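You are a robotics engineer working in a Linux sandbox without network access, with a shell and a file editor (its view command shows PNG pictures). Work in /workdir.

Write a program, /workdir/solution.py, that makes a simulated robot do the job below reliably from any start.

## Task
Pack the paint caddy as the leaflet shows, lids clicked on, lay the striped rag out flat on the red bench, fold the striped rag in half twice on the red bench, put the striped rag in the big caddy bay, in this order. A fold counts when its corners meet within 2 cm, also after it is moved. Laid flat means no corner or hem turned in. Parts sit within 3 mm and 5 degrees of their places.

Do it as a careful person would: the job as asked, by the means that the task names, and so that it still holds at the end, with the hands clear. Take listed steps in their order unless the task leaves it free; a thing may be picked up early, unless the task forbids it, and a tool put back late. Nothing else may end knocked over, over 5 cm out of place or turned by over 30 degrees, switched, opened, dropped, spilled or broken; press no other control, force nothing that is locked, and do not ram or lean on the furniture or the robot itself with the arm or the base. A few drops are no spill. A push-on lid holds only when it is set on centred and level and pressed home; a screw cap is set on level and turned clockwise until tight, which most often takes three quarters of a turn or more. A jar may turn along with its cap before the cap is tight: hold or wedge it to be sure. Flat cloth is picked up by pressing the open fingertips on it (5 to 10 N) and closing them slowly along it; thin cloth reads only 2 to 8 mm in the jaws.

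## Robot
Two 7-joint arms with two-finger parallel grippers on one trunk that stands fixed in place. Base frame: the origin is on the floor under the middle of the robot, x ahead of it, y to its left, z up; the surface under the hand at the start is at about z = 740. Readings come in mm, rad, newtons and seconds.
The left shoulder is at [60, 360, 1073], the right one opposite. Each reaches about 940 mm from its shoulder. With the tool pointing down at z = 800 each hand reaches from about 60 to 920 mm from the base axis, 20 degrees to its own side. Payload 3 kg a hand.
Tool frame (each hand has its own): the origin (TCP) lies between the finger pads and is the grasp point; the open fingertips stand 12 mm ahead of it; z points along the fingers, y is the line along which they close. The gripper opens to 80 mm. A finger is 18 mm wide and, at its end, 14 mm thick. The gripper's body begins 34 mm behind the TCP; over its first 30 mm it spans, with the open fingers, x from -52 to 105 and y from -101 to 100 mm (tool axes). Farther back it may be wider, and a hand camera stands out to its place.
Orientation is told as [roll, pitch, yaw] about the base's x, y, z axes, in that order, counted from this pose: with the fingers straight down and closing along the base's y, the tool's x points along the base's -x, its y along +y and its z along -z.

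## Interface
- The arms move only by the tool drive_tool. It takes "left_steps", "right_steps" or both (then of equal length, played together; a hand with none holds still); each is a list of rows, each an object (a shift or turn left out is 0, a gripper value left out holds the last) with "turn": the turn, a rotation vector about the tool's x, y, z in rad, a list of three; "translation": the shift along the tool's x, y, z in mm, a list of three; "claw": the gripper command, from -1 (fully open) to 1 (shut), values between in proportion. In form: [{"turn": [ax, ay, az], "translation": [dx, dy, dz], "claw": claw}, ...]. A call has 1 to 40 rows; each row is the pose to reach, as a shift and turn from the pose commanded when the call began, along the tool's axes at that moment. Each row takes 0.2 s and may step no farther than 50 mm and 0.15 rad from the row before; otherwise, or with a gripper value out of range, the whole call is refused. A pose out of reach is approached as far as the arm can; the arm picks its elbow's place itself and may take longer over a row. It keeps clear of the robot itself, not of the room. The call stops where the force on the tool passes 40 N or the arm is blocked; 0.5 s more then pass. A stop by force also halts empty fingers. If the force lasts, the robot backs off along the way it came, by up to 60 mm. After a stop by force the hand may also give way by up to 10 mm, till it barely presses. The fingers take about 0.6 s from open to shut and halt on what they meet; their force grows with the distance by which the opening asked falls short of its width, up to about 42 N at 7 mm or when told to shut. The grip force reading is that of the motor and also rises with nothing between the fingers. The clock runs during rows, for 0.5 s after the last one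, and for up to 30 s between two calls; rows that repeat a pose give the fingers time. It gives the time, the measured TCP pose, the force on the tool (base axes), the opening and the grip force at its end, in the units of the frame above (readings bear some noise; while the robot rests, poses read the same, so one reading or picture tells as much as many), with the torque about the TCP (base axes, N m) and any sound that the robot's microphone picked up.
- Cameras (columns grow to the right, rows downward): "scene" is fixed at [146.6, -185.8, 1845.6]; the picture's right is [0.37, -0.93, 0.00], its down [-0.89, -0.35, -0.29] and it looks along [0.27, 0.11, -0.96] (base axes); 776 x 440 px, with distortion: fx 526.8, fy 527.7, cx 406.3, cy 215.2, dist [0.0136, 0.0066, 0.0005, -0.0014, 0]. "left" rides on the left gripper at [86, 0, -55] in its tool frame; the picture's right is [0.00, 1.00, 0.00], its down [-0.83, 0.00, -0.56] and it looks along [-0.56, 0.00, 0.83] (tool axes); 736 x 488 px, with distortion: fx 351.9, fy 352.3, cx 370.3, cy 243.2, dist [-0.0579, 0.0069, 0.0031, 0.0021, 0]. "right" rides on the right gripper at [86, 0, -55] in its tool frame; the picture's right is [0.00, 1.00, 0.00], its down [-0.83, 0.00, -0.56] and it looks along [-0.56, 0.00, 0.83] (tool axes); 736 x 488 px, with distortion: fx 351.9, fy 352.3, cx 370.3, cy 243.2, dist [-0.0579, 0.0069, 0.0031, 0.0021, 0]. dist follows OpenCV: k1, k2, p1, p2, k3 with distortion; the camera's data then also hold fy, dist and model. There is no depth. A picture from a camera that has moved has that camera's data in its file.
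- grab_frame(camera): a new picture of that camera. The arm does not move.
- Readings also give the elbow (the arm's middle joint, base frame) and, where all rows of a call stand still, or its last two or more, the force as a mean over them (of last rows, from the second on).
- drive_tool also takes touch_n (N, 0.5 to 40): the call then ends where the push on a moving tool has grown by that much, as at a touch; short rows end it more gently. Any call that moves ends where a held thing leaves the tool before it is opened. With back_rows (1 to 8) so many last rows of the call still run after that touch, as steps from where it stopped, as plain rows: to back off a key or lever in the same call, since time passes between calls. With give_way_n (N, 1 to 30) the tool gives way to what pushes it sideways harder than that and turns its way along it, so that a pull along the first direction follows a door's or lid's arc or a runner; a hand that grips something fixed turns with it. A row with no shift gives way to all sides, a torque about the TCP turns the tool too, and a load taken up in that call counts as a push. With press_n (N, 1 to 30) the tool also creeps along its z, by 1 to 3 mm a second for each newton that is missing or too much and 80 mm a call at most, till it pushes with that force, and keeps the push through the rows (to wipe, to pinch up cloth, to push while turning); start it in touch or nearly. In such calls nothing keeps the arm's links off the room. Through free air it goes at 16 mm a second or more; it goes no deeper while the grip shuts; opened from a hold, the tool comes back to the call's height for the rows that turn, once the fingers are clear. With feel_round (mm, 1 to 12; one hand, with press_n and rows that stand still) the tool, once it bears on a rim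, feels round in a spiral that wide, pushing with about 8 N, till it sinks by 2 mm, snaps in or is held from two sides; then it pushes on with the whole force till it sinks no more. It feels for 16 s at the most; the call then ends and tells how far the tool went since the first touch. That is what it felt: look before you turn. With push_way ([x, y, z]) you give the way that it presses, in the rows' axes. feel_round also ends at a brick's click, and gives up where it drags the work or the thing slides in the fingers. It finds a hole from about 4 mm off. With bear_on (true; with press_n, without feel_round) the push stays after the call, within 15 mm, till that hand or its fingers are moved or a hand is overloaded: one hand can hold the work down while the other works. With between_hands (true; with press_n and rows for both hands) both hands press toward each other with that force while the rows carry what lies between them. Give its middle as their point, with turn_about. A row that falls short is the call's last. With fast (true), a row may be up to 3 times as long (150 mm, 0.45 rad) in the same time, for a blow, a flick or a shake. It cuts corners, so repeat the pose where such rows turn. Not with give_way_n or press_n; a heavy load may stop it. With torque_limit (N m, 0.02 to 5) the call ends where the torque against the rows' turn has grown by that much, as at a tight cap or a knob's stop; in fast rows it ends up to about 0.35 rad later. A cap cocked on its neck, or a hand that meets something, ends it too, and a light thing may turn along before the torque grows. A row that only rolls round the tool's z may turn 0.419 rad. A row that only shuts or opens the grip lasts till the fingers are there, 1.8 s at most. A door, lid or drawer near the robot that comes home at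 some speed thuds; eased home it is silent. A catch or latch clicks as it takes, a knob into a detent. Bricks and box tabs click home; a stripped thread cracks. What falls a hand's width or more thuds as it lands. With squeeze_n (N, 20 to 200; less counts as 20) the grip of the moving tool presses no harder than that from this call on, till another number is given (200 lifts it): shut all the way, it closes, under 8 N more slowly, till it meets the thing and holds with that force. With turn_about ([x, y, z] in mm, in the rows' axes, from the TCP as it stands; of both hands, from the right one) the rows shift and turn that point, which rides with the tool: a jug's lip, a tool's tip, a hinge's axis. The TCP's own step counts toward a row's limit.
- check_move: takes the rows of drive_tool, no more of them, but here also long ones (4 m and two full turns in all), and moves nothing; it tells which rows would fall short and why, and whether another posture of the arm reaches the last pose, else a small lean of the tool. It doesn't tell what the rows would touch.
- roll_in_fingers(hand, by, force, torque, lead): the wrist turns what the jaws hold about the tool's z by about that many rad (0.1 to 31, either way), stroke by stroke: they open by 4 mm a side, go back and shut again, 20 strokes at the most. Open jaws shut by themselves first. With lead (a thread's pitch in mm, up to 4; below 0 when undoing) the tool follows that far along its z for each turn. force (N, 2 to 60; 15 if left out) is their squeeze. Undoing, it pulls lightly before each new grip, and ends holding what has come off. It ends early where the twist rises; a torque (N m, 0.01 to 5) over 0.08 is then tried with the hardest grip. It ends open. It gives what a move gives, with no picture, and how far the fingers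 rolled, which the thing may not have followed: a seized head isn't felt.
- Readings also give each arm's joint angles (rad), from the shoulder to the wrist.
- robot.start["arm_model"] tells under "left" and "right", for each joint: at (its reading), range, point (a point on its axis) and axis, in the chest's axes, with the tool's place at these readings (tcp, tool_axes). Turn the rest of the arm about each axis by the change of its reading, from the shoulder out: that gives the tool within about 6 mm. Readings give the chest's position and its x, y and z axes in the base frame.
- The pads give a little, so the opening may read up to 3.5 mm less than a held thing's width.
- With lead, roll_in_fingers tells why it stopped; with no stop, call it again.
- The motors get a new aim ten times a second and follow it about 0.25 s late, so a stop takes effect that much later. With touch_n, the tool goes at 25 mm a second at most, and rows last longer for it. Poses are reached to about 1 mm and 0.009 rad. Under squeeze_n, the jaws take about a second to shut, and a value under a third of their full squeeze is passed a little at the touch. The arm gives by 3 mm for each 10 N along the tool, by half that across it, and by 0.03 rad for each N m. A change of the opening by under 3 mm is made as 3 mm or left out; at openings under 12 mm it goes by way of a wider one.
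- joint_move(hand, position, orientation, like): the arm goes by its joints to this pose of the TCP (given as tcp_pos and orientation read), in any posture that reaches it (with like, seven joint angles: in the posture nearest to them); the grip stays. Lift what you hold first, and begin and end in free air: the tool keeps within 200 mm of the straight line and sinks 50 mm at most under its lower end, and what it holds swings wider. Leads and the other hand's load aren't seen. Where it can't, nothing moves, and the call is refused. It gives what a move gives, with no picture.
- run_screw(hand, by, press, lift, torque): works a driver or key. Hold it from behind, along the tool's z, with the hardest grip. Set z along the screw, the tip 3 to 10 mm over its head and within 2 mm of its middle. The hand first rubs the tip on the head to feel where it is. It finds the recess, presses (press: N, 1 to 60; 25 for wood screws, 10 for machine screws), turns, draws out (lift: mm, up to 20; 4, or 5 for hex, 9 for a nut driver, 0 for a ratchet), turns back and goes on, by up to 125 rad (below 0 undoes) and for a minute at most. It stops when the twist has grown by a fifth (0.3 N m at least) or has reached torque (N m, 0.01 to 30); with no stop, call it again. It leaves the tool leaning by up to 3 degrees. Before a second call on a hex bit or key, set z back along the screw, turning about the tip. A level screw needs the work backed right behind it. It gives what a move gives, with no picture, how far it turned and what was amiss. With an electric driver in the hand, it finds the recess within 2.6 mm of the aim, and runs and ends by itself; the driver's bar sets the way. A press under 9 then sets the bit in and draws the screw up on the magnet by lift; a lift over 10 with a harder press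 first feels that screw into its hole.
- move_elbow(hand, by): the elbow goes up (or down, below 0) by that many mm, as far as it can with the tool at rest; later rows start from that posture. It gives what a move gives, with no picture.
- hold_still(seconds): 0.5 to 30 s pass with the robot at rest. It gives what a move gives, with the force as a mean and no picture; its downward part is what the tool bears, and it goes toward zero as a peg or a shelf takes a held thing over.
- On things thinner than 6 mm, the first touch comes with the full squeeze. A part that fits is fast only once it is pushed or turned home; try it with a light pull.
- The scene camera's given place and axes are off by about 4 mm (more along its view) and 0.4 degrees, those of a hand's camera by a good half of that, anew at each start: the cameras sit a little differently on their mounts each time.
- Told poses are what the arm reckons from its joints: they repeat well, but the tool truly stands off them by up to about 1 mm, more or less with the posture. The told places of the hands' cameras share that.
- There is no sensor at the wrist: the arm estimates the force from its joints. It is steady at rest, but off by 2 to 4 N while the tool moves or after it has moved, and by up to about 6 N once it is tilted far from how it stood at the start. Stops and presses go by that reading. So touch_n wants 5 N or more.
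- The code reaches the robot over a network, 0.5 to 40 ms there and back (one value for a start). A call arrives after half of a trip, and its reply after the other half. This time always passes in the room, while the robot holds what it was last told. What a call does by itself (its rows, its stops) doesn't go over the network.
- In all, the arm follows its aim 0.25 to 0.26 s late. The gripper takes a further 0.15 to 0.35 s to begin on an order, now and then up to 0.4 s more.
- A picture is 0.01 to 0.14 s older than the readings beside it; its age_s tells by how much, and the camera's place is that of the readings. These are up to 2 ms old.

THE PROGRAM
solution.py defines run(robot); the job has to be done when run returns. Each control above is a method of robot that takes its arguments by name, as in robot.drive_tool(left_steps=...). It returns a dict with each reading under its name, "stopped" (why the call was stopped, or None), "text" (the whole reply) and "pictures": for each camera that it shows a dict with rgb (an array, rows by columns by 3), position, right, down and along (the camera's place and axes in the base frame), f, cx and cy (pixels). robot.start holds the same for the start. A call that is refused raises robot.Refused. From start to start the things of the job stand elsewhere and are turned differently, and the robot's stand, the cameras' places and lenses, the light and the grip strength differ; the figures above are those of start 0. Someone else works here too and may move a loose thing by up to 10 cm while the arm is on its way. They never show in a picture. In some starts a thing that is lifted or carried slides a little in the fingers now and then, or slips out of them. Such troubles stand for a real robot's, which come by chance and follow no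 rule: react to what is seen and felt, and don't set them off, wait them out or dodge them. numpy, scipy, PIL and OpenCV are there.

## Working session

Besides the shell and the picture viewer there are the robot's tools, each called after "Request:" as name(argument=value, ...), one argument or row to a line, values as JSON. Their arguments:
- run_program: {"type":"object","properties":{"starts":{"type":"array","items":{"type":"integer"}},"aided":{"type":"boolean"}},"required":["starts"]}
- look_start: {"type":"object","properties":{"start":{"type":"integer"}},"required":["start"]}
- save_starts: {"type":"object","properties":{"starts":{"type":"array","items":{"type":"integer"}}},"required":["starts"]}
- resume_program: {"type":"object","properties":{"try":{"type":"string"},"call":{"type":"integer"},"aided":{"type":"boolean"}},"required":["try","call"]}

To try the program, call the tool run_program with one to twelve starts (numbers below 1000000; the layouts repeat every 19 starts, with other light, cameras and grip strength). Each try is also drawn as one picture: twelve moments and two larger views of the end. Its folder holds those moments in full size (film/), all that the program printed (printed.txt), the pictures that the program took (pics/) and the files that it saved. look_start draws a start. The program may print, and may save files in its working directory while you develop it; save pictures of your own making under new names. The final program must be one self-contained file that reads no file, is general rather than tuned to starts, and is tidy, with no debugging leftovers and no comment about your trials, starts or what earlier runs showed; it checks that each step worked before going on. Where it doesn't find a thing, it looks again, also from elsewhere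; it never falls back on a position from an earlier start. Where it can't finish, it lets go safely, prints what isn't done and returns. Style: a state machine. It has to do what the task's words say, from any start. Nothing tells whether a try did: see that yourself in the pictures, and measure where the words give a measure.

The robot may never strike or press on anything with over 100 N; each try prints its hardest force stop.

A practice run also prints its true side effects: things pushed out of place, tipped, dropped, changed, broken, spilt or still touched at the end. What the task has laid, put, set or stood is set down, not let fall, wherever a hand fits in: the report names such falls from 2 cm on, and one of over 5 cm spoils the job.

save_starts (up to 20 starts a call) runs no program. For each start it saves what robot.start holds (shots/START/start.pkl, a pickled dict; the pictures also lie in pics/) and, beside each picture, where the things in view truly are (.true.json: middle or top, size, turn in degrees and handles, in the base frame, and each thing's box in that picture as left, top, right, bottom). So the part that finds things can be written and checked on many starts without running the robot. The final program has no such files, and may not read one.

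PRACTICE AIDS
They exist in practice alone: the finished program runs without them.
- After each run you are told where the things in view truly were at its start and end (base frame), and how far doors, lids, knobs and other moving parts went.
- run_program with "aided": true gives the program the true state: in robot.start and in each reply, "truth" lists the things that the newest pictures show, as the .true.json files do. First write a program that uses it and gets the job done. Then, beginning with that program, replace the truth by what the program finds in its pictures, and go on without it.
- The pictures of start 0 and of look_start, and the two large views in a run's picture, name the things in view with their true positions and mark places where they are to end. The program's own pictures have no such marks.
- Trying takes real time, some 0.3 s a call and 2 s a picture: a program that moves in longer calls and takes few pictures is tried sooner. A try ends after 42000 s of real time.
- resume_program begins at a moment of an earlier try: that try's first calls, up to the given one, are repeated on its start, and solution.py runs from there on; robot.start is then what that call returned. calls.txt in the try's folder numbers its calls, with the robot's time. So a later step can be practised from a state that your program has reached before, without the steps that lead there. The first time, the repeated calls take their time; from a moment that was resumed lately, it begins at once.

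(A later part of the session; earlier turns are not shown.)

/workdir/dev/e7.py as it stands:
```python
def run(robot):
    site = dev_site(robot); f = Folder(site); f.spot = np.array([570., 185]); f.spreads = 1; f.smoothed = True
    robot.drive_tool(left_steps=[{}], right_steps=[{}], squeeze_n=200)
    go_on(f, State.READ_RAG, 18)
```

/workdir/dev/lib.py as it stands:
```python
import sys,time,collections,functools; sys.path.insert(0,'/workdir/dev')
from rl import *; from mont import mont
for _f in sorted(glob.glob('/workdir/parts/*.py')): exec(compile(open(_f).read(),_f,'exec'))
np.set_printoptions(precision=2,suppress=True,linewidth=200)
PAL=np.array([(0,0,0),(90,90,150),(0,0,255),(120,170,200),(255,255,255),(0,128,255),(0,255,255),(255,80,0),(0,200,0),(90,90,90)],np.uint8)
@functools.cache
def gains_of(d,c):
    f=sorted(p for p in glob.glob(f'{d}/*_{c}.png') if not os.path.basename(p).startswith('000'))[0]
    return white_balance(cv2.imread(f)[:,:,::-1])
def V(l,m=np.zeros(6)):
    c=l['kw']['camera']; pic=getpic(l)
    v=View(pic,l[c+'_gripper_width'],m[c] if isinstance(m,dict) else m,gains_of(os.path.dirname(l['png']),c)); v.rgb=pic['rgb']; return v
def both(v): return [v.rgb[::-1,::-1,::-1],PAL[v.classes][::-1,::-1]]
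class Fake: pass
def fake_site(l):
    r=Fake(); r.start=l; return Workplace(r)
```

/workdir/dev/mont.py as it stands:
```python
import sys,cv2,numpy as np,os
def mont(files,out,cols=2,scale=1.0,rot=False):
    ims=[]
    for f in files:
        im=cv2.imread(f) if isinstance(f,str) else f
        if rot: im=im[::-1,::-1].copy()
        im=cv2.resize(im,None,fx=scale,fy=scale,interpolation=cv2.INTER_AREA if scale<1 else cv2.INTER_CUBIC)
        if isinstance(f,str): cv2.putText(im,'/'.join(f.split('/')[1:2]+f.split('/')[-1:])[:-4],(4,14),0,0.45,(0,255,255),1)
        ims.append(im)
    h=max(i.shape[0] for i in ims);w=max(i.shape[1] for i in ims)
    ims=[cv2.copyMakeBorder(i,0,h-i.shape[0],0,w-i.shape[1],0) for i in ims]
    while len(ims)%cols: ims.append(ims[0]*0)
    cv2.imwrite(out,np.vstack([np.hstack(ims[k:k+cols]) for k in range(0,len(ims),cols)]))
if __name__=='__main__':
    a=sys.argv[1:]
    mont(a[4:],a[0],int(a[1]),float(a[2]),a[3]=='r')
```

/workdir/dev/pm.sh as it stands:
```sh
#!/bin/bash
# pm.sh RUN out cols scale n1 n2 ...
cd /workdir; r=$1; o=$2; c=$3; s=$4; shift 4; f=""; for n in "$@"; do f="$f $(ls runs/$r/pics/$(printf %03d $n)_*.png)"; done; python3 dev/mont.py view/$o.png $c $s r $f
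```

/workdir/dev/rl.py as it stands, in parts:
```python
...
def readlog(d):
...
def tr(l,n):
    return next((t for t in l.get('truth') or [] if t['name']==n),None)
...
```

```bash
cd /workdir; cat > dev/rs.sh <<'E'
#!/bin/bash
cd /workdir; d=$(ls -d runs/* | tail -1); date; echo $d; grep -E "^(==|RAG|QUAD|TRUE|CRASH|real|Setback)" $d/printed.txt | cut -c1-200; ls $d/pics | grep png | sed 's/_\(.\).*/\1/' | tr '\n' ' '
E
chmod +x dev/rs.sh; dev/rs.sh
```

```text
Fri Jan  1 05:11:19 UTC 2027
runs/029_start43
== READ_RAG 4 # 2
QUAD 0 True [[434.0, 435.0], [295.0, 290.0]] [4.0, 4.0, 3.0, 4.0] 1.005
TRUE 0 [[695, -44, 746], [414, -9, 762], [450, 414, 741], [730, 385, 756]] xy 519 3d 519 0.97 762.0
== FOLD_ONCE 9 # 4
RAG lifted [[692, 50, 168], [442, 73, 170], [451, 396, 1], [730, 369, 16]] 0.76 171.0 w [2.4, 1.8] # 14
RAG taut 7 [[698, 50, 167], [438, 74, 170], [451, 393, 1], [730, 370, 16]] 0.75 171.0 w [2.4, 1.8] # 19
RAG refound [21.0, 13.0, -0.8]
RAG mid [[147, 121, 123], [151, -139, 124], [0, -142, 1], [3, 136, 16]] 0.54 127.0 w [2.4, 1.8] # 25
RAG over [[20, 139, 38], [21, -122, 38], [1, -144, 1], [-11, 139, 16]] 0.5 41.0 w [2.4, 1.8] # 28
RAG hands [[19.0, 135.0, 40.0], [20.0, -135.0, 38.0]]
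RAG gone [[-2, 137, 8], [-1, -124, 2], [1, -144, 1], [-11, 146, 12]] 0.5 21.0 w [40.5, 39.9] # 31
RAG stroked [[-8, 149, 6], [-1, -124, 2], [1, -144, 1], [-13, 150, 4]] 0.51 15.0 w [0.0, 0.0] # 36
== READ_RAG 530 # 39
QUAD 1 True [[300.0, 298.0], [218.0, 215.0]] [3.0, 1.0, 6.0, 2.0] 0.995
TRUE 1 [[745, 221, 746], [473, 246, 742], [453, 246, 741], [746, 226, 744]] xy 294 3d 294 0.51 755.0
== FOLD_TWICE 543 # 41
RAG lifted [[689, 204, 121], [493, 244, 3], [473, 246, 1], [688, 201, 113]] 0.4 121.0 w [3.0, 2.7] # 51
RAG taut 0 [[689, 204, 122], [494, 244, 2], [474, 246, 1], [688, 201, 113]] 0.39 122.0 w [3.0, 2.7] # 56
RAG refound [5.0, -2.0, -1.2]
RAG mid [[82, 93, 90], [19, 110, 2], [-1, 110, 1], [82, 89, 81]] 0.27 90.0 w [3.0, 2.7] # 62
RAG over [[13, 89, 45], [19, 110, 3], [-1, 110, 1], [18, 86, 37]] 0.24 45.0 w [3.0, 2.7] # 65
RAG hands [[17.0, 87.0, 38.0], [17.0, -87.0, 38.0]]
RAG gone [[-22, 90, 7], [19, 111, 4], [-1, 110, 1], [0, 95, 5]] 0.27 30.0 w [39.9, 39.6] # 68
RAG stroked [[-25, 92, 4], [19, 111, 5], [0, 111, 1], [-2, 103, 3]] 0.27 23.0 w [0.0, 0.0] # 73
== READ_RAG 1072 # 76
QUAD 2 True [[155.0, 167.0], [232.0, 211.0]] [4.0, 5.0, 4.0, 14.0] 1.072
TRUE 2 [[448, 231, 744], [494, 245, 745], [475, 247, 741], [472, 239, 743]] xy 48 3d 48 0.27 763.0
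== STOW_RAG 1085 # 78
== TURN_RAG 1085 # 78
== READ_RAG 1191 # 83
QUAD 2 True [[155.0, 167.0], [232.0, 212.0]] [4.0, 4.0, 3.0, 14.0] 1.08
TRUE 2 [[652, 170, 744], [675, 129, 745], [673, 148, 741], [665, 149, 744]] xy 47 3d 47 0.27 763.0
== STOW_RAG 1202 # 85
== CHECK_BAY 1465 # 98
QUAD 2 True [[153.0, 161.0], [220.0, 220.0]] [5.0, 3.0, 2.0, 16.0] 1.041
TRUE 2 [[637, -139, 767], [662, -166, 750], [661, -144, 747], [655, -156, 749]] xy 37 3d 41 0.26 769.0
== DONE 1474 # 100
real 1474
371l 379l 380r 382l 383r 387l 388r 390l 391r 392l 393r 395l 396r 399l 400r 404l 405r 410l 417l 418r 420l 421r 426l 427r 429l 430r 431l 432r 434l 435r 438l 439r 443l 444r 448l 456l 458r 464r 466r 472r 
```

```bash
cd /workdir && dev/pm.sh 029_start43 a 3 0.72 380 388 396 400 405 410 417 426 434 438 439 443; dev/pm.sh 029_start43 b 3 0.72 448 456 464 466 472; cd dev; python3 - <<'E'
from lib import *
L=[l for l in readlog('/workdir/runs/029_start43') if l['call']=='grab_frame'][-5:]
for l in L:
    c=np.array(tr(l,'striped rag')['own_corners']); print(l['n'],l['png'][-14:],(c-c[2]).tolist(),l['right_gripper_width'])
E
```

```text
85 s/456_left.png [[-21.0, 22.0, 3.0], [2.0, -19.0, 4.0], [0.0, 0.0, 0.0], [-8.0, 1.0, 3.0]] 0.0
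87 /458_right.png [[-21.0, 22.0, 3.0], [2.0, -19.0, 4.0], [0.0, 0.0, 0.0], [-8.0, 1.0, 3.0]] 80.1
93 /464_right.png [[-21.0, 24.0, 3.0], [2.0, -18.0, 4.0], [0.0, 0.0, 0.0], [-8.0, 3.0, 2.0]] 12.0
95 /466_right.png [[-25.0, 9.0, 18.0], [1.0, -22.0, 4.0], [0.0, 0.0, 0.0], [-6.0, -12.0, 2.0]] 10.5
100 /472_right.png [[-24.0, 5.0, 20.0], [1.0, -22.0, 3.0], [0.0, 0.0, 0.0], [-6.0, -12.0, 2.0]] 79.8
```

View /workdir/view/a.png

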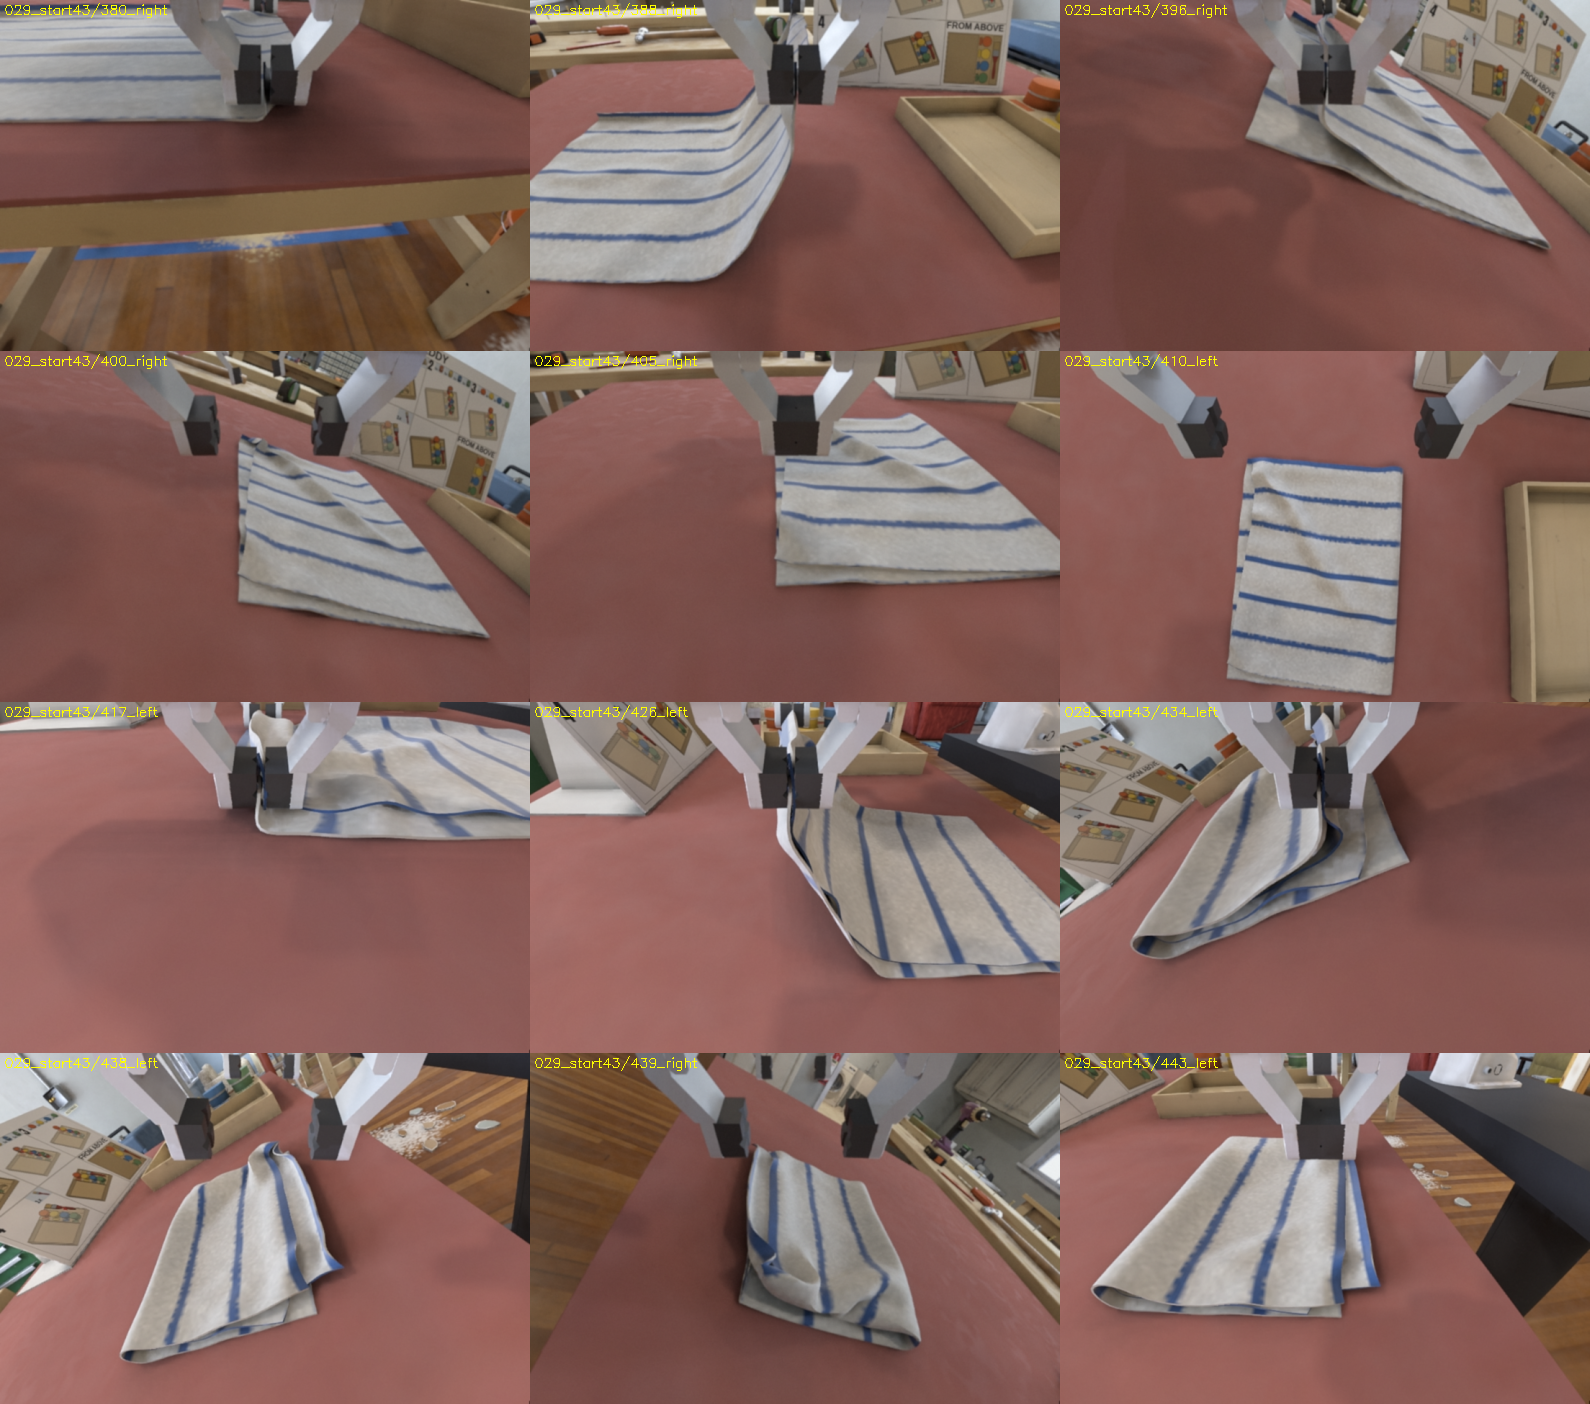

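View /workdir/view/b.png

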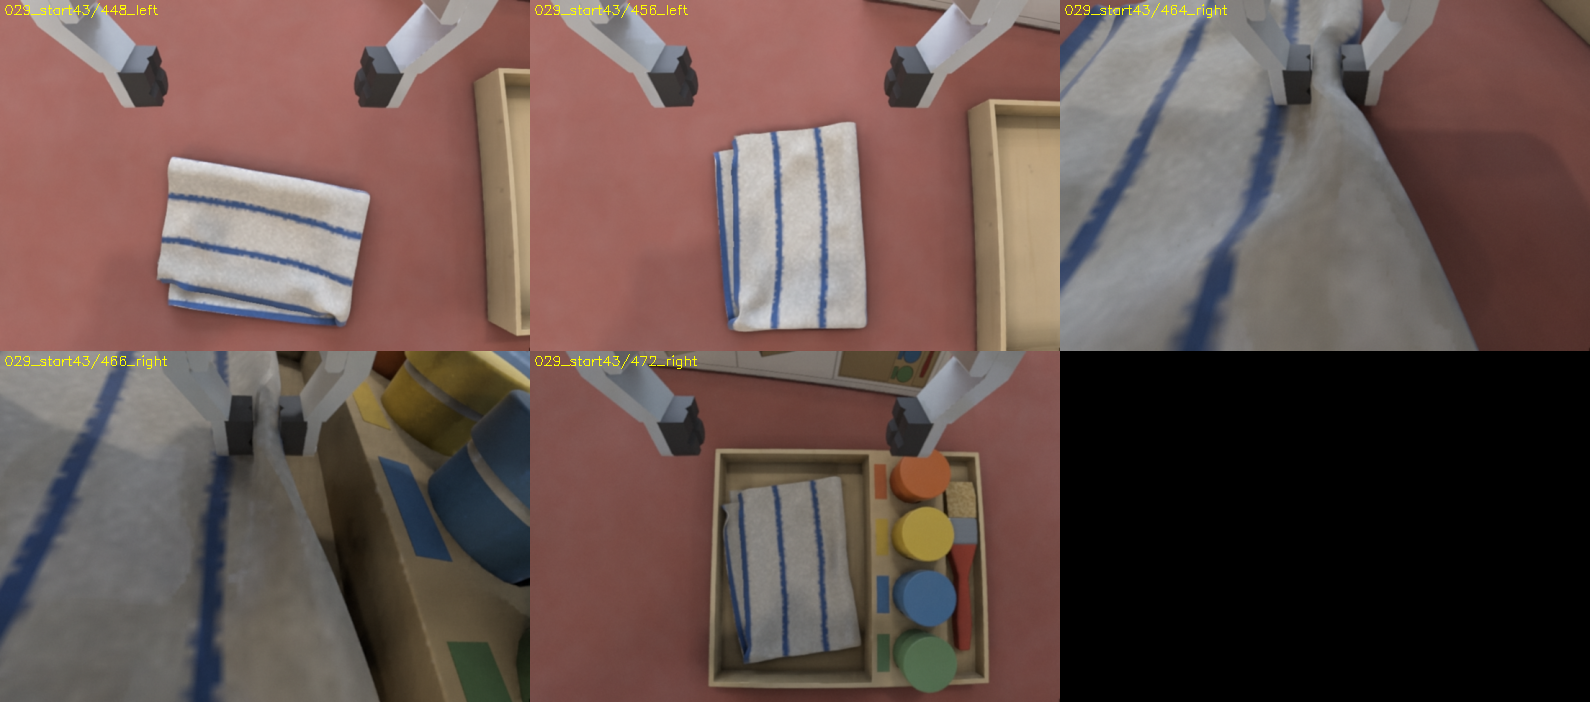

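```bash
cd /workdir; ls; ls parts dev; wc -l parts/*.py
```

```text
dev
parts
pics
runs
shots
solution.py
start0
view
dev:
50_rag_023.py.txt
50_rag_026.py.txt
50_rag_tandem.py.txt
base0.py
build.sh
cam.py
colstat.py
e1.py
e2.py
e3.py
e4.py
e4_016.py
e4_021.py
e5.py
e6.py
e7.py
ed.py
evalsight.py
last.sh
lg.sh
lib.py
mksite.py
mont.py
pm.sh
rl.py
rs.sh
rx.py
site.py.txt
spy.py
summ.py
t2.py
t_a.py
t_cal.py
t_confirm.py
t_dry.py
t_edge.py
t_f2.py
t_heap.py
t_hold.py
t_rag.py
t_rag2.py
t_survey.py
tail.py
v024.py
v_spread.py
x7.py

parts:
10_motion.py
20_sight.py
30_cell.py
40_pack.py
45_cloth.py
50_rag.py
90_main.py
   214 parts/10_motion.py
   531 parts/20_sight.py
   268 parts/30_cell.py
   568 parts/40_pack.py
   116 parts/45_cloth.py
   569 parts/50_rag.py
    52 parts/90_main.py
  2318 total
```

```bash
cd /workdir; cat parts/50_rag.py | head -520
```

```text
# ---------------------------------------------------------------- handling the rag
# Work with both hands is planned in a frame that has the left hand on its +y side. A lane is such a frame on
# free bench; a path lists (distance still to go along its x, height of the hands, roll of the hands).

PINCH_Z, CLEAR_Z = BENCH_Z + 19, BENCH_Z + 290
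PINCH_FORCE, HEM_OPENING = 8.0, 40.0
TRAIL_PATH = [(550, 1255, 0), (490, 1230, 0), (90, 830, 0), (0, 800, 0)]
SPAN_PATH = [(300, 1020, 0), (280, 990, 0), (80, 800, 0), (0, 765, 0)]
# The cloth keeps a sharp bend, so the hands let a hem go while they still hold it up, rolled in line with it.
HEM_Z, HEM_ROLL = BENCH_Z + 56, 0.6
# Into the bay: (y in the caddy's frame, height, roll of the hand).
STOW_PATH = [(289, 762, 0.0), (239, 790, -0.25), (184, 815, -0.45), (114, 815, -0.45), (60, 790, -0.25), (15, 774, -0.3)]
CORNER_GRIP = np.array([16.0, 13.0])
FOLDED_SIZES = [(RAG_LONG + 3, RAG_SHORT), (RAG_SHORT + 3, RAG_LONG / 2 + 6), (RAG_SHORT / 2 + 3, RAG_LONG / 2 + 6)]
FOLDED_SLACK = [14, 18, 18]
FOLD_GRIPS, FOLD_BEYOND = [(16.0, 16.0), (16.0, 19.0)], [0.0, 6.0]
STOW_GRIP, STOW_OPENING, STOW_ANCHOR = 8.0, 44.0, 1.0


def pair(gap, lean=0.0):
    """Both hands back to back on a frame's y axis, closing along its x."""
    return {hand: (np.array([0, SIDE[hand] * gap / 2, 0]), attitude(-SIDE[hand] * math.pi / 2, -lean)) for hand in HANDS}


def alone(hand, roll=0.0):
    """One hand at a frame's origin, closing along its y."""
    return {hand: (np.zeros(3), attitude(0.0, 0.0, roll))}


def shifted(poses, frame, shift):
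    """Poses of hands, given in a frame and shifted in it, in the base frame."""
    return {hand: (placed(frame, place + shift), turned(UP * frame[2]) @ axes) for hand, (place, axes) in poses.items()}


def leeway(place):
    """How far a hand may lean to gain reach; the higher it is, the farther."""
    return np.interp(place[2] - BENCH_Z, (30, 55, 190, 310, 400), (0.0, 0.3, 0.45, 0.45, 0.95))


def eased(hand, place, axes):
    """Above the bench, a hand leans away from its shoulder, or toward it, if it needs to for its reach."""
    hinge = unit(np.cross(place - SHOULDER[hand], UP))
    for _ in range(round(leeway(place) / 0.025)):
        span = stretch(hand, place, axes)
        axes = turned(0.025 * np.sign(span - np.clip(span, WRIST_NEAR + 10, WRIST_FAR - 10)) * hinge) @ axes
    return place, axes


def subframe(frame, x, y, yaw=0.0):
    return np.array([*placed(frame, (x, y)), frame[2] + yaw])


def widened(grips, gain):
    return {hand: (place + (0, SIDE[hand] * gain / 2, 0), axes) for hand, (place, axes) in grips.items()}


def along(grips, lane, way, path):
    """The stations of hands that follow a path on a lane, this way along its x."""
    return [shifted({hand: (place, turned([0, way * roll, 0]) @ axes) for hand, (place, axes) in grips.items()},
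                    lane, (-way * togo, 0, z)) for togo, z, roll in path]


def fold_path(half, beyond):
    """Over a crease and down at a slant, so that the flap hangs straight; only the last bit draws it taut."""
    slant = [(togo - beyond, BENCH_Z + togo - 10, roll) for togo, roll in ((half, 0), (0.62 * half, 0), (56, 0.3))]
    return [(1.5 * half, BENCH_Z + 0.8 * half, 0), *slant, (21 - beyond, BENCH_Z + 38, 0.5)]


class Folder:
    """The states that lay the rag out flat, fold it twice and put it in the big bay."""

    def __init__(self, site):
        self.site, self.arms = site, site.arms
        self.spot = self.outline = self.corners = self.yaw = None
        self.way, self.edge = 1.0, RAG_LONG
        self.tips = []
        self.held_at, self.smoothed = np.zeros(2), False
        self.hangs = self.short_hangs = self.spreads = self.folds = self.done = 0

    # -- looking

    def blanked(self, hand, view):
        """A hand's picture without the caddy, the leaflet and the other arm."""
        self.site.hide_caddy(view)
        self.site.hide_leaflet(view)
        place, axes = self.arms.pose(OTHER[hand])
        hull = place + HAND_HULL @ axes.T
        view.hide(hull)
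        view.hide(np.vstack([hull[-4:], hull[-4:] - hull[-4:].mean(axis=0) + self.arms.reading[OTHER[hand] + "_elbow"]]))
        return view

    def see(self, hand, spot, distance):
        """The rag's outline near a spot; where part of it is out of sight, the hand looks again from elsewhere."""
        views = []
        for yaw in (0.0, 0.6, -0.6):
            target = at(spot + 0.2 * distance * heading(yaw), BENCH_Z)
            views.append(self.blanked(hand, self.site.look_at(hand, target, distance, attitude(yaw, 0.5))))
            self.outline = rag_on_bench(self.site, views)
            spot = self.spot = self.outline.middle
            if self.site.busy or not self.outline.cut.any():
                break
        return self.outline

    # -- planning and moving

    def can_pinch(self, poses):
        points = self.site.obstacles()
        return all(in_reach(hand, place, axes, 4) and clearance(place, axes, 46, points) > 2
                   for hand, (place, axes) in poses.items())

    def pinch_pose(self, hand, spot, yaw, leans=(0.0, 0.15, -0.15, 0.3, -0.3, -0.45)):
        """A hand and its pose for a pinch at a spot, with the first of these leans that will do; else nothing."""
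        choices = ({hand: (at(spot, PINCH_Z), attitude(yaw, -lean))} for lean in leans)
        return next(filter(self.can_pinch, choices), {})

    def edge_poses(self, frame, length, way, grip=CORNER_GRIP):
        """Poses for both hands at the ends of an edge that lies on a frame's y axis and faces this way, or None."""
        poses = {}
        for hand in HANDS:
            spot = placed(frame, (-way * grip[0], SIDE[hand] * (length / 2 - grip[1])))
            leans = [] if length > 360 else [(0.2, 0.1, 0.0) if length > 260 and hand == "left" else (0.27, 0.35)]
            poses.update(self.pinch_pose(hand, spot, frame[2] - SIDE[hand] * math.pi / 2, *leans))
        return poses if len(poses) == 2 else None

    def lane(self, footprint, stations, later, yaws, spots=None):
        """A frame in which a footprint lies on free bench and the hands can take their stations, or None.

        Room for the stations of later work, the first of the yaws and a place in line with the bay are preferred.
        """
        site = self.site
        spots = Grid(site.bench, 640, 10.0).xy.reshape(-1, 2) if spots is None else spots
        spots = np.pad(spots[site.room(spots) > 0], ((0, 0), (0, 1)))
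        best, least = None, np.inf
        for yaw in yaws:
            turn = np.array([0, 0, yaw])
            covered = spots[:, None, :2] + placed(turn, footprint)
            margins = [site.room(covered).min(axis=1) - 2]
            for hand, (place, axes) in [pose for poses in stations + later for pose in shifted(poses, turn, 0).items()]:
                span = stretch(hand, spots + place, axes)
                room = site.above_furniture(spots[:, None] + place + HAND_HULL @ axes.T).min(axis=1)
                reach = np.minimum(WRIST_FAR - 4 - span, span - WRIST_NEAR - 15) + 145 * leeway(place)
                margins.append(np.minimum(reach, room - 2))
            cost = np.exp(-np.maximum(margins + 2 * margins[:1], -200) / 20).sum(axis=0) + 0.6 * abs(yaw - yaws[0])
            cost += abs(within(site.caddy, covered.mean(axis=1))[:, 0]) / 500 + 3 * (np.min(margins, axis=0) < 0)
            cost[np.min(margins[:1 + sum(map(len, stations))], axis=0) < 0] = np.inf
            if cost.min(initial=np.inf) < least:
                best, least = np.array([*spots[cost.argmin(), :2], yaw]), cost.min()
        return best

    def follow(self, stations, **options):
        return self.arms.travel({hand: [eased(hand, *poses[hand]) for poses in stations]
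                                 for hand in stations[0]}, **options)

    def closing_in(self, frame, gap, lean):
        """Stations high over a frame that take the hands from side by side to close together on its y axis."""
        return [shifted(pair(gap + share * (320 - gap), lean), subframe(frame, 0, 0, -share * frame[2]), (0, 0, CLEAR_Z))
                for share in (1.0, 0.75, 0.5, 0.25, 0.0)]

    def approach(self, poses, opening):
        routes = {hand: self.site.way(hand, place + 90 * UP, axes) for hand, (place, axes) in poses.items()}
        self.arms.travel(routes, opening=opening)

    def close_in(self, frame, gap, lean, opening):
        stations = self.closing_in(frame, gap, lean)
        self.arms.travel({hand: self.site.way(hand, *pose) for hand, pose in stations[0].items()}, opening=opening)
        self.follow(stations[1:])

    def pinch(self, poses, opening, anchor=(0, 0)):
        """Press the open fingertips on the cloth and close them; a finger on the anchor's side stays where it is."""
        arms = self.arms
        self.follow([shifted(poses, np.zeros(3), 22 * UP)], opening=opening)
        self.follow([poses], touch_n=10)
        arms.jaws(list(poses), [opening] * 3, press_n=PINCH_FORCE)
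        gaps = [opening] * 3 + [*np.linspace(opening, 13, int(opening / 6)), 0, 0, 0, 0]
        lagging = [opening, *gaps[:-4], 6, 6, 6]
        self.site.busy += list(poses)
        arms.play({hand: [(arms.aim[hand][0] + at(anchor, 0) * (opening - lag) / 2, axes, gap)
                          for gap, lag in zip(gaps if any(anchor) else gaps[:-2], lagging)]
                   for hand, (_, axes) in poses.items()}, press_n=PINCH_FORCE)
        self.check_hold()

    def holds(self, hand):
        return 0.7 < self.arms.width(hand) < 25

    def check_hold(self):
        for hand in self.site.busy:
            if not self.holds(hand):
                raise Setback(f"the rag is not in the {hand} hand")

    def grips(self, frame):
        """The poses of the hands that hold the rag, in a frame and without their height."""
        return {hand: (at(within(frame, place), 0), turned(-UP * frame[2]) @ axes)
                for hand, (place, axes) in self.arms.aim.items() if hand in self.site.busy}

    def drape(self, frame, ways, path, size, yaws, rise, later=lambda way: [], span=None):
        """Lift the rag off a frame, turn with it to a free lane, and lay it down along that; gives the lane.

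        The lane also suits the stations of later work. With a span, the hands draw the held edge taut first.
        """
        arms, hands = self.arms, self.site.busy
        grips = self.grips(frame)
        slack = span - norm(grips["left"][0] - grips["right"][0]) if span else 0.0
        for way in ways:
            footprint = border(size[0] / 2, size[1] / 2, 9) + (way * (20 - size[0] / 2), 0)
            lane = self.lane(footprint, along(widened(grips, slack), np.zeros(3), way, path), later(way), yaws)
            if lane is not None:
                break
        else:
            raise Setback("there is no room for the rag on the bench")
        self.spot, self.held_at = placed(lane, footprint.mean(axis=0)), lane[:2]
        start = along(grips, lane, way, path)[0]
        before, after = (angles(hands[0], *poses[hands[0]])[0][0] for poses in (arms.aim, start))
        change = subframe(lane, -way * path[0][0], 0) - frame
        change[2] = after - before + wrap(change[2] - after + before)
        self.follow([shifted(grips, frame + share * change, (0, 0, rise + share * (path[0][1] - rise)))
                     for share in np.arange(6) / 6] + [start], speed=180)
        self.check_hold()
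        if span:
            grips = widened(grips, self.pull_taut(slack))
        self.follow(along(grips, lane, way, path[1:]), speed=140)
        self.check_hold()
        return lane

    def pull_taut(self, slack):
        """Draw the hands apart till the edge between them is straight; tells by how much."""
        arms = self.arms
        before = arms.aim["left"][0] - arms.aim["right"][0]

        def spread(by, **options):
            return self.follow([{hand: (place + SIDE[hand] * unit(before) * by / 2, axes)
                                 for hand, (place, axes) in arms.aim.items()}], **options)

        spread(-8)
        if not spread(max(slack, 0) + 42, speed=10, touch_n=5):
            raise Setback("the rag's edge does not come taut")
        spread(-6)
        return max(norm(arms.aim["left"][0] - arms.aim["right"][0]) - norm(before), 0.0)

    def let_go(self, opening=40, exits=((0, 0, 90),), keep=()):
        arms, hands = self.arms, [hand for hand in self.site.busy if hand not in keep]
        self.site.busy = list(keep)
        arms.jaws(hands, [opening])
        self.follow([{hand: (arms.aim[hand][0] + step, arms.aim[hand][1]) for hand in hands} for step in exits], speed=90)

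    def set_aside(self):
        """Put down on free bench whatever of the rag the hands hold."""
        places = [self.arms.aim[hand][0] for hand in HANDS[::-1] if hand in self.site.busy]
        frame = between(*places) if len(places) == 2 else at(places[0], 0)
        height = max(places[0][2], BENCH_Z + 240)
        self.drape(frame, [-1], [(60, height, 0), (0, BENCH_Z + 45, 0)], (260, 400), (0.0, -0.5, 0.5), height)
        self.let_go(JAW)

    # -- seeing how far the work has come

    def read_rag(self):
        """See how the rag lies, and go on from there."""
        site = self.site
        site.clutter = np.zeros((0, 3))
        if "left" not in site.mounts:
            site.mounts["left"] = np.zeros(6)
            site.calibrate_camera("left")
        if self.spot is None:
            if self.hangs and self.part_in_bay() is not None:
                return State.CHECK_BAY
            views = [self.blanked(hand, view) for hand, view in zip(HANDS, site.overview(self.hangs + 1))]
            self.spot = rag_on_bench(site, views).middle
        self.see("left", self.spot, (470, 340, 290)[self.folds])
        neat, nearly_open = self.is_neat(), self.outline.area > 0.7 * RAG_LONG * RAG_SHORT
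        if nearly_open and not self.smoothed and 8 < self.outline.gaps(self.corners).max() < 45:
            return State.SMOOTH_RAG
        if neat:
            self.done = self.folds + 1
            return (State.FOLD_ONCE, State.FOLD_TWICE, State.STOW_RAG)[self.folds]
        self.done = self.folds = 0
        if self.spreads < 4 and nearly_open and self.take_edge():
            return State.SPREAD_RAG
        self.tips = []
        return State.HANG_RAG

    def is_neat(self):
        """Whether the outline is the oblong that the folds made so far should give."""
        self.corners = self.outline.corners(self.yaw if self.folds else None)
        size = np.array(FOLDED_SIZES[self.folds])
        return (abs(side_lengths(self.corners) - size[:, None]).max() < FOLDED_SLACK[self.folds]
                and self.outline.gaps(self.corners).max() < 16 and self.outline.area > 0.93 * size.prod())

    def part_in_bay(self):
        """Look into the big bay; gives the middle of what lies in it of the rag, if anything does."""
        site = self.site
        view = site.find_caddy_from_above()
        try:
            self.outline = rag_in_bay(site, view)
        except Setback:
            return None
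        cells = self.outline.grid.xy
        inside = self.outline.mask & (abs(within(site.caddy, cells) - BAY_MIDDLE) < BAY_HALF).all(axis=-1)
        depth = ndimage.distance_transform_edt(inside) * self.outline.grid.cell
        return cells[depth > 0.9 * depth.max()].mean(axis=0) if depth.max() > 20 else None

    # -- laying it flat

    def take_edge(self):
        """Pinch both corners of the edge that lies most open; false if there is none.

        A corner that is turned under keeps its bend, and opens only when the rag is laid on its other face.
        """
        corners = self.outline.corners()
        gaps, choices = self.outline.gaps(corners), []
        for side, length in enumerate((RAG_SHORT, RAG_LONG) * 2):
            ends = sorted((side - 1, side), key=lambda end: corners[end].sum())
            frame, gap = between(*corners[ends]), norm(corners[side] - corners[side - 1])
            way = -math.copysign(1, within(frame, self.outline.middle)[0])
            poses = self.edge_poses(frame, gap, way)
            if abs(gap - length) < 18 and gaps[ends].max() < 16 and poses:
                choices.append((gaps[ends].max() - length / 10, -way if gaps.max() > 20 else way, length, poses))
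        if choices:
            _, self.way, self.edge, poses = min(choices, key=lambda choice: choice[0])
            self.approach(poses, 40)
            self.pinch(poses, 40)
        return bool(choices)

    def tip_grip(self, tips, depth):
        """A hand and its pose for pinching the rag this far from one of its tips, and the way that tip points."""
        for hand in HANDS:
            for tip in tips:
                outward = bearing(-self.outline.inward(tip))
                place = at(tip - depth * heading(outward), PINCH_Z)
                for lean, spin in itertools.product((0.0, -0.15, 0.15, -0.3, 0.3), (-2, -1, -3, 2, 1, 3)):
                    poses = {hand: (place, attitude(outward + spin * math.pi / 4, lean))}
                    if self.can_pinch(poses):
                        return hand, poses, outward
        raise Setback("the rag is out of reach")

    def hang_rag(self):
        """Lift the rag and trail it onto the bench: what hangs lowest, and lies last, is a corner.

        A heap is taken with a wide pinch and a known corner with a narrow one. Where layers cling together,
        so that the rag hangs short, a narrow pinch well inside takes the top one alone.
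        """
        site, arms = self.site, self.arms
        self.hangs, self.spreads = self.hangs + 1, 0
        depth, opening = (85, 40) if self.short_hangs % 3 == 2 else (19, 40) if len(self.tips) else (55, 60)
        hand, poses, outward = self.tip_grip([*self.tips, *np.roll(self.outline.tips(), -(self.hangs // 3), axis=0)], depth)
        place, axes = poses[hand]
        site.go(hand, place + 100 * UP, axes, opening=opening)
        self.pinch(poses, opening)
        if hand == "right":
            self.set_aside()
            return State.READ_RAG
        facing = np.clip(wrap(bearing(axes[:, 1]) - outward + 0.8) - 0.8, -2.6, 0.9)
        frame = at(place, bearing(axes[:, 1]) - facing)
        tail = {h: (np.array([-450, 0, PINCH_Z]), attitude(-math.pi / 2 * (h == "left"))) for h in HANDS}
        lane = self.drape(frame, [1], TRAIL_PATH, (500, 200), np.radians([90, 75, 105, 60, 120]), BENCH_Z + 170,
                          lambda way: [tail])
        outline = self.see("right", placed(lane, (-370, 0)), 380)
        self.tips = outline.points[[within(lane, outline.points)[:, 0].argmin()]]
        if norm(self.tips[0] - lane[:2]) > 375:
            self.short_hangs = 0
            return State.SPAN_RAG
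        self.short_hangs += 1
        arms.move(hand, at(arms.aim[hand][0], BENCH_Z + 40))
        self.let_go(JAW)
        return State.HANG_RAG

    def next_corner(self, held):
        """The corner at the other end of an edge that begins in the right hand, and that edge's length."""
        outline = self.outline
        for length, slant in ((RAG_LONG, 0.0), (RAG_SHORT, math.pi / 2)):
            for tip in outline.tips():
                stripes = outline.stripes(tip + 30 * outline.inward(tip), 45)
                if (-100 < norm(tip - held) - length < 10
                        and abs(wrap(bearing(stripes) - bearing(tip - held) - slant, math.pi)) < 0.25
                        and norm(tip - self.held_at) > 100):
                    return tip, length
        raise Setback("the rag's next corner is not to be seen")

    def span_rag(self):
        """Hold the rag by two opposite corners and lay it down: the other two then point away from the hands."""
        arms, outline, tip = self.arms, self.outline, self.tips[0]
        axis = unit(arms.aim["left"][0][:2] - tip)
        stripes = outline.stripes(tip + 50 * axis, 70)
        way = math.copysign(1, wrap(bearing(stripes) - bearing(axis), math.pi))
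        inward = outline.inward(tip)
        poses = {"right": (at(tip + 20 * inward, PINCH_Z), attitude(bearing(inward) + way * 0.7))}
        if not self.can_pinch(poses):
            arms.move("left", at(arms.aim["left"][0], BENCH_Z + 40))
            self.let_go(JAW)
            return State.HANG_RAG
        self.approach(poses, 40)
        self.pinch(poses, 40)
        frame = between(arms.aim["right"][0], arms.aim["left"][0])
        peak = {"left": (np.array([-way * 225, 105, PINCH_Z]), attitude(way * 0.6 - math.pi / 2))}
        lane = self.drape(frame, [way], SPAN_PATH, (250, 500), np.radians([0, 12, -12, 24, -24, -36]), BENCH_Z + 200,
                          lambda _: [peak])
        held, self.held_at = arms.aim["right"][0][:2], arms.aim["left"][0][:2]
        self.let_go(60, keep=["right"])
        self.see("left", held + 370 * heading(lane[2] + math.pi / 2 + way * 0.5), 330)
        corner, self.edge = self.next_corner(held)
        grip = (way * CORNER_GRIP[0], norm(corner - held) / 2 - CORNER_GRIP[1], PINCH_Z)
        poses = shifted({"left": pair(0)["left"]}, between(held, corner), grip)
        if not self.can_pinch(poses):
            raise Setback("the rag's next corner is out of reach")
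        self.approach(poses, 40)
        self.pinch(poses, 40)
        self.way = -way
        return State.SPREAD_RAG

    def spread_rag(self):
        """Held by the two corners of an edge, the rag hangs open and can be laid out."""
        self.spreads += 1
        depth, lengthwise = RAG_LONG + RAG_SHORT - self.edge, self.edge == RAG_SHORT

        def folding(way):
            middle = np.array([way * (20 - depth / 2), 0, 0])
            return [] if lengthwise else (along(pair(264, 0.1), middle - UP * math.pi / 2, -1, [(200, PINCH_Z, 0)])
                                          + along(pair(165, 0.27), middle - (0, 50, 0), -1, [(-160, HEM_Z, HEM_ROLL)]))

        path = [(0.8 * depth + 106, BENCH_Z + depth + 13, 0), (0.8 * depth + 56, BENCH_Z + depth - 17, 0),
                (90, HEM_Z + 20, 0.3), (10, HEM_Z, HEM_ROLL)]
        yaws = np.radians([-15, 0, -30, -45, -60] if lengthwise else [0, 6, -6, 14, 22, 30])
        lane = self.drape(between(self.arms.aim["right"][0], self.arms.aim["left"][0]), [self.way, -self.way], path,
                          (depth + 10, self.edge), yaws, BENCH_Z + 220, folding, self.edge - 2 * CORNER_GRIP[1] - 8)
        self.let_hem_go(unit(lane[:2] - self.spot))
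        self.smoothed = False
        return State.READ_RAG

    def let_hem_go(self, way):
        """Open the fingers and draw them from under the hem in this direction, so that it sinks."""
        poses = {hand: self.arms.aim[hand] for hand in self.site.busy}
        self.site.busy = []
        self.arms.jaws(list(poses), [HEM_OPENING])
        self.follow([shifted(poses, np.zeros(3), at(onward * way, rise)) for onward, rise in ((30, 8), (36, 60))], speed=70)

    def smooth_rag(self):
        """Stroke each corner that stands up or is turned over outward, and press it down."""
        arms, corners = self.arms, self.corners
        self.smoothed = True
        for k in np.flatnonzero(self.outline.gaps(corners) > 8):
            outward = heading(bearing(corners[1] - corners[0]) + bearing(QUADRANTS[k]))
            choices = (self.pinch_pose(hand, corners[k] - 13 * outward, yaw) for hand in HANDS for yaw in (0.0, -0.8, 0.8))
            for hand, (place, axes) in next(filter(None, choices), {}).items():
                start = place + at(-75 * outward, 4)
                self.site.go(hand, start + 50 * UP, axes, opening=0)
                arms.travel({hand: [(start, axes), (place + 4 * UP, axes), (place - 3 * UP, axes)]}, speed=70)
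                arms.jaws([hand], [0] * 3, press_n=5)
                arms.move(hand, place + 60 * UP)
        return State.READ_RAG

    # -- folding it and putting it away

    def find_again(self, frame, guess, reach):
        """Where the hands' cameras now show the end of the rag that lay on a frame's y axis."""
        views, pattern = [self.site.look(hand) for hand in HANDS], self.outline.pattern(frame, 60)
        for reach, step, cell in ((reach, 2.0, 3.0), (5, 0.4, 1.0)):
            guess, score = match_pattern(views, pattern, BENCH_Z + 3, guess, reach,
                                         guess[2] + np.radians(step * np.arange(-4, 5)), cell)
        if score < 0.35:
            raise Setback("the rag is not where it had been seen")
        return guess

    def halving_lane(self, target, grips):
        """How far the rag is best drawn along in the first fold, for the sake of both folds; gives its trailing end."""
        middle = np.array([RAG_LONG / 4, 0, math.pi / 2])
        lane = self.lane(placed(middle, border(RAG_SHORT / 2, RAG_LONG / 4, 9)),
                         along(grips, np.zeros(3), -1, [(5, BENCH_Z + 40, 0.5)]),
                         along(pair(165, 0.27), middle, -1, [(130, PINCH_Z, 0), (-150, HEM_Z, HEM_ROLL)]),
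                         target[2:], placed(target, patch(0, 280, 0, 0, 29, 1)))
        return target if lane is None else lane

    def fold_over(self):
        """Take an end of the rag by its corners and lay it on the opposite end."""
        arms, corners, folds = self.arms, self.corners, self.folds
        source, target = between(corners[1], corners[2]), between(corners[0], corners[3])
        poses = self.edge_poses(source, norm(corners[2] - corners[1]), 1, FOLD_GRIPS[folds])
        if poses is None:
            self.tips, self.folds = self.outline.tips(), 0
            return State.SPREAD_RAG if self.take_edge() else State.HANG_RAG
        gap, half = norm(poses["left"][0] - poses["right"][0]), norm((source - target)[:2]) / 2
        self.close_in(source, gap, 0.25, HEM_OPENING)
        self.pinch(shifted(poses, np.zeros(3), 2 * folds * UP), HEM_OPENING)
        grips, path = self.grips(subframe(source, -FOLD_GRIPS[folds][0], 0)), fold_path(half, FOLD_BEYOND[folds])
        lane = subframe(target, 14, 0)
        self.follow(along(grips, lane, -1, path[:1]), speed=120)
        grips = widened(grips, self.pull_taut(0))
        lane = lane if folds else self.halving_lane(lane, grips)
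        self.follow(along(grips, lane, -1, path[:3]), speed=120)
        self.check_hold()
        lane = self.find_again(target, lane, 45)
        self.follow(along(grips, lane, -1, path[3:]), speed=90)
        self.check_hold()
        self.folds, self.spot = folds + 1, placed(lane, (half / 2, 0))
        self.yaw = lane[2] if folds else handy(lane[2] + math.pi / 2)
        self.let_hem_go(-heading(lane[2]))
        self.follow(self.closing_in(subframe(lane, 130, 0), gap, 0.25)[::-1])
        self.site.retreat()
        return State.READ_RAG

    def turn_rag(self):
        """Slide the folded rag under the fingertips till its crease faces the big bay."""
        site, arms, corners = self.site, self.arms, self.corners
        start = between(corners[:2].mean(axis=0), corners[2:].mean(axis=0))
        goal = subframe(site.caddy, 0, STOW_PATH[0][0] + 90, -math.pi / 2)
        place, axes = shifted(alone("left"), start, UP * (PINCH_Z + 4))["left"]
        site.go("left", place + 40 * UP, axes, opening=JAW)
        arms.move("left", place, touch_n=10)
        arms.jaws(["left"], [JAW] * 3, press_n=6)
        low = arms.aim["left"][0][2]
        self.follow([shifted(alone("left"), start + share * (goal - start), UP * low) for share in (0.5, 1.0)],
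                    speed=60, spin=0.5, press_n=6)
        arms.move("left", arms.aim["left"][0] + 70 * UP, speed=90)
        self.spot, self.yaw = goal[:2], goal[2]
        return State.READ_RAG

    def stow_rag(self):
        """Draw the folded rag by its crease over the caddy's side, so that its layers never hang free."""
        site, arms = self.site, self.arms
        frame = subframe(between(self.corners[1], self.corners[2]), 0, 0, math.pi / 2)
        if abs(wrap(frame[2] - site.caddy[2])) > 0.15 or abs(within(site.caddy, frame[:2])[0]) > 25:
```

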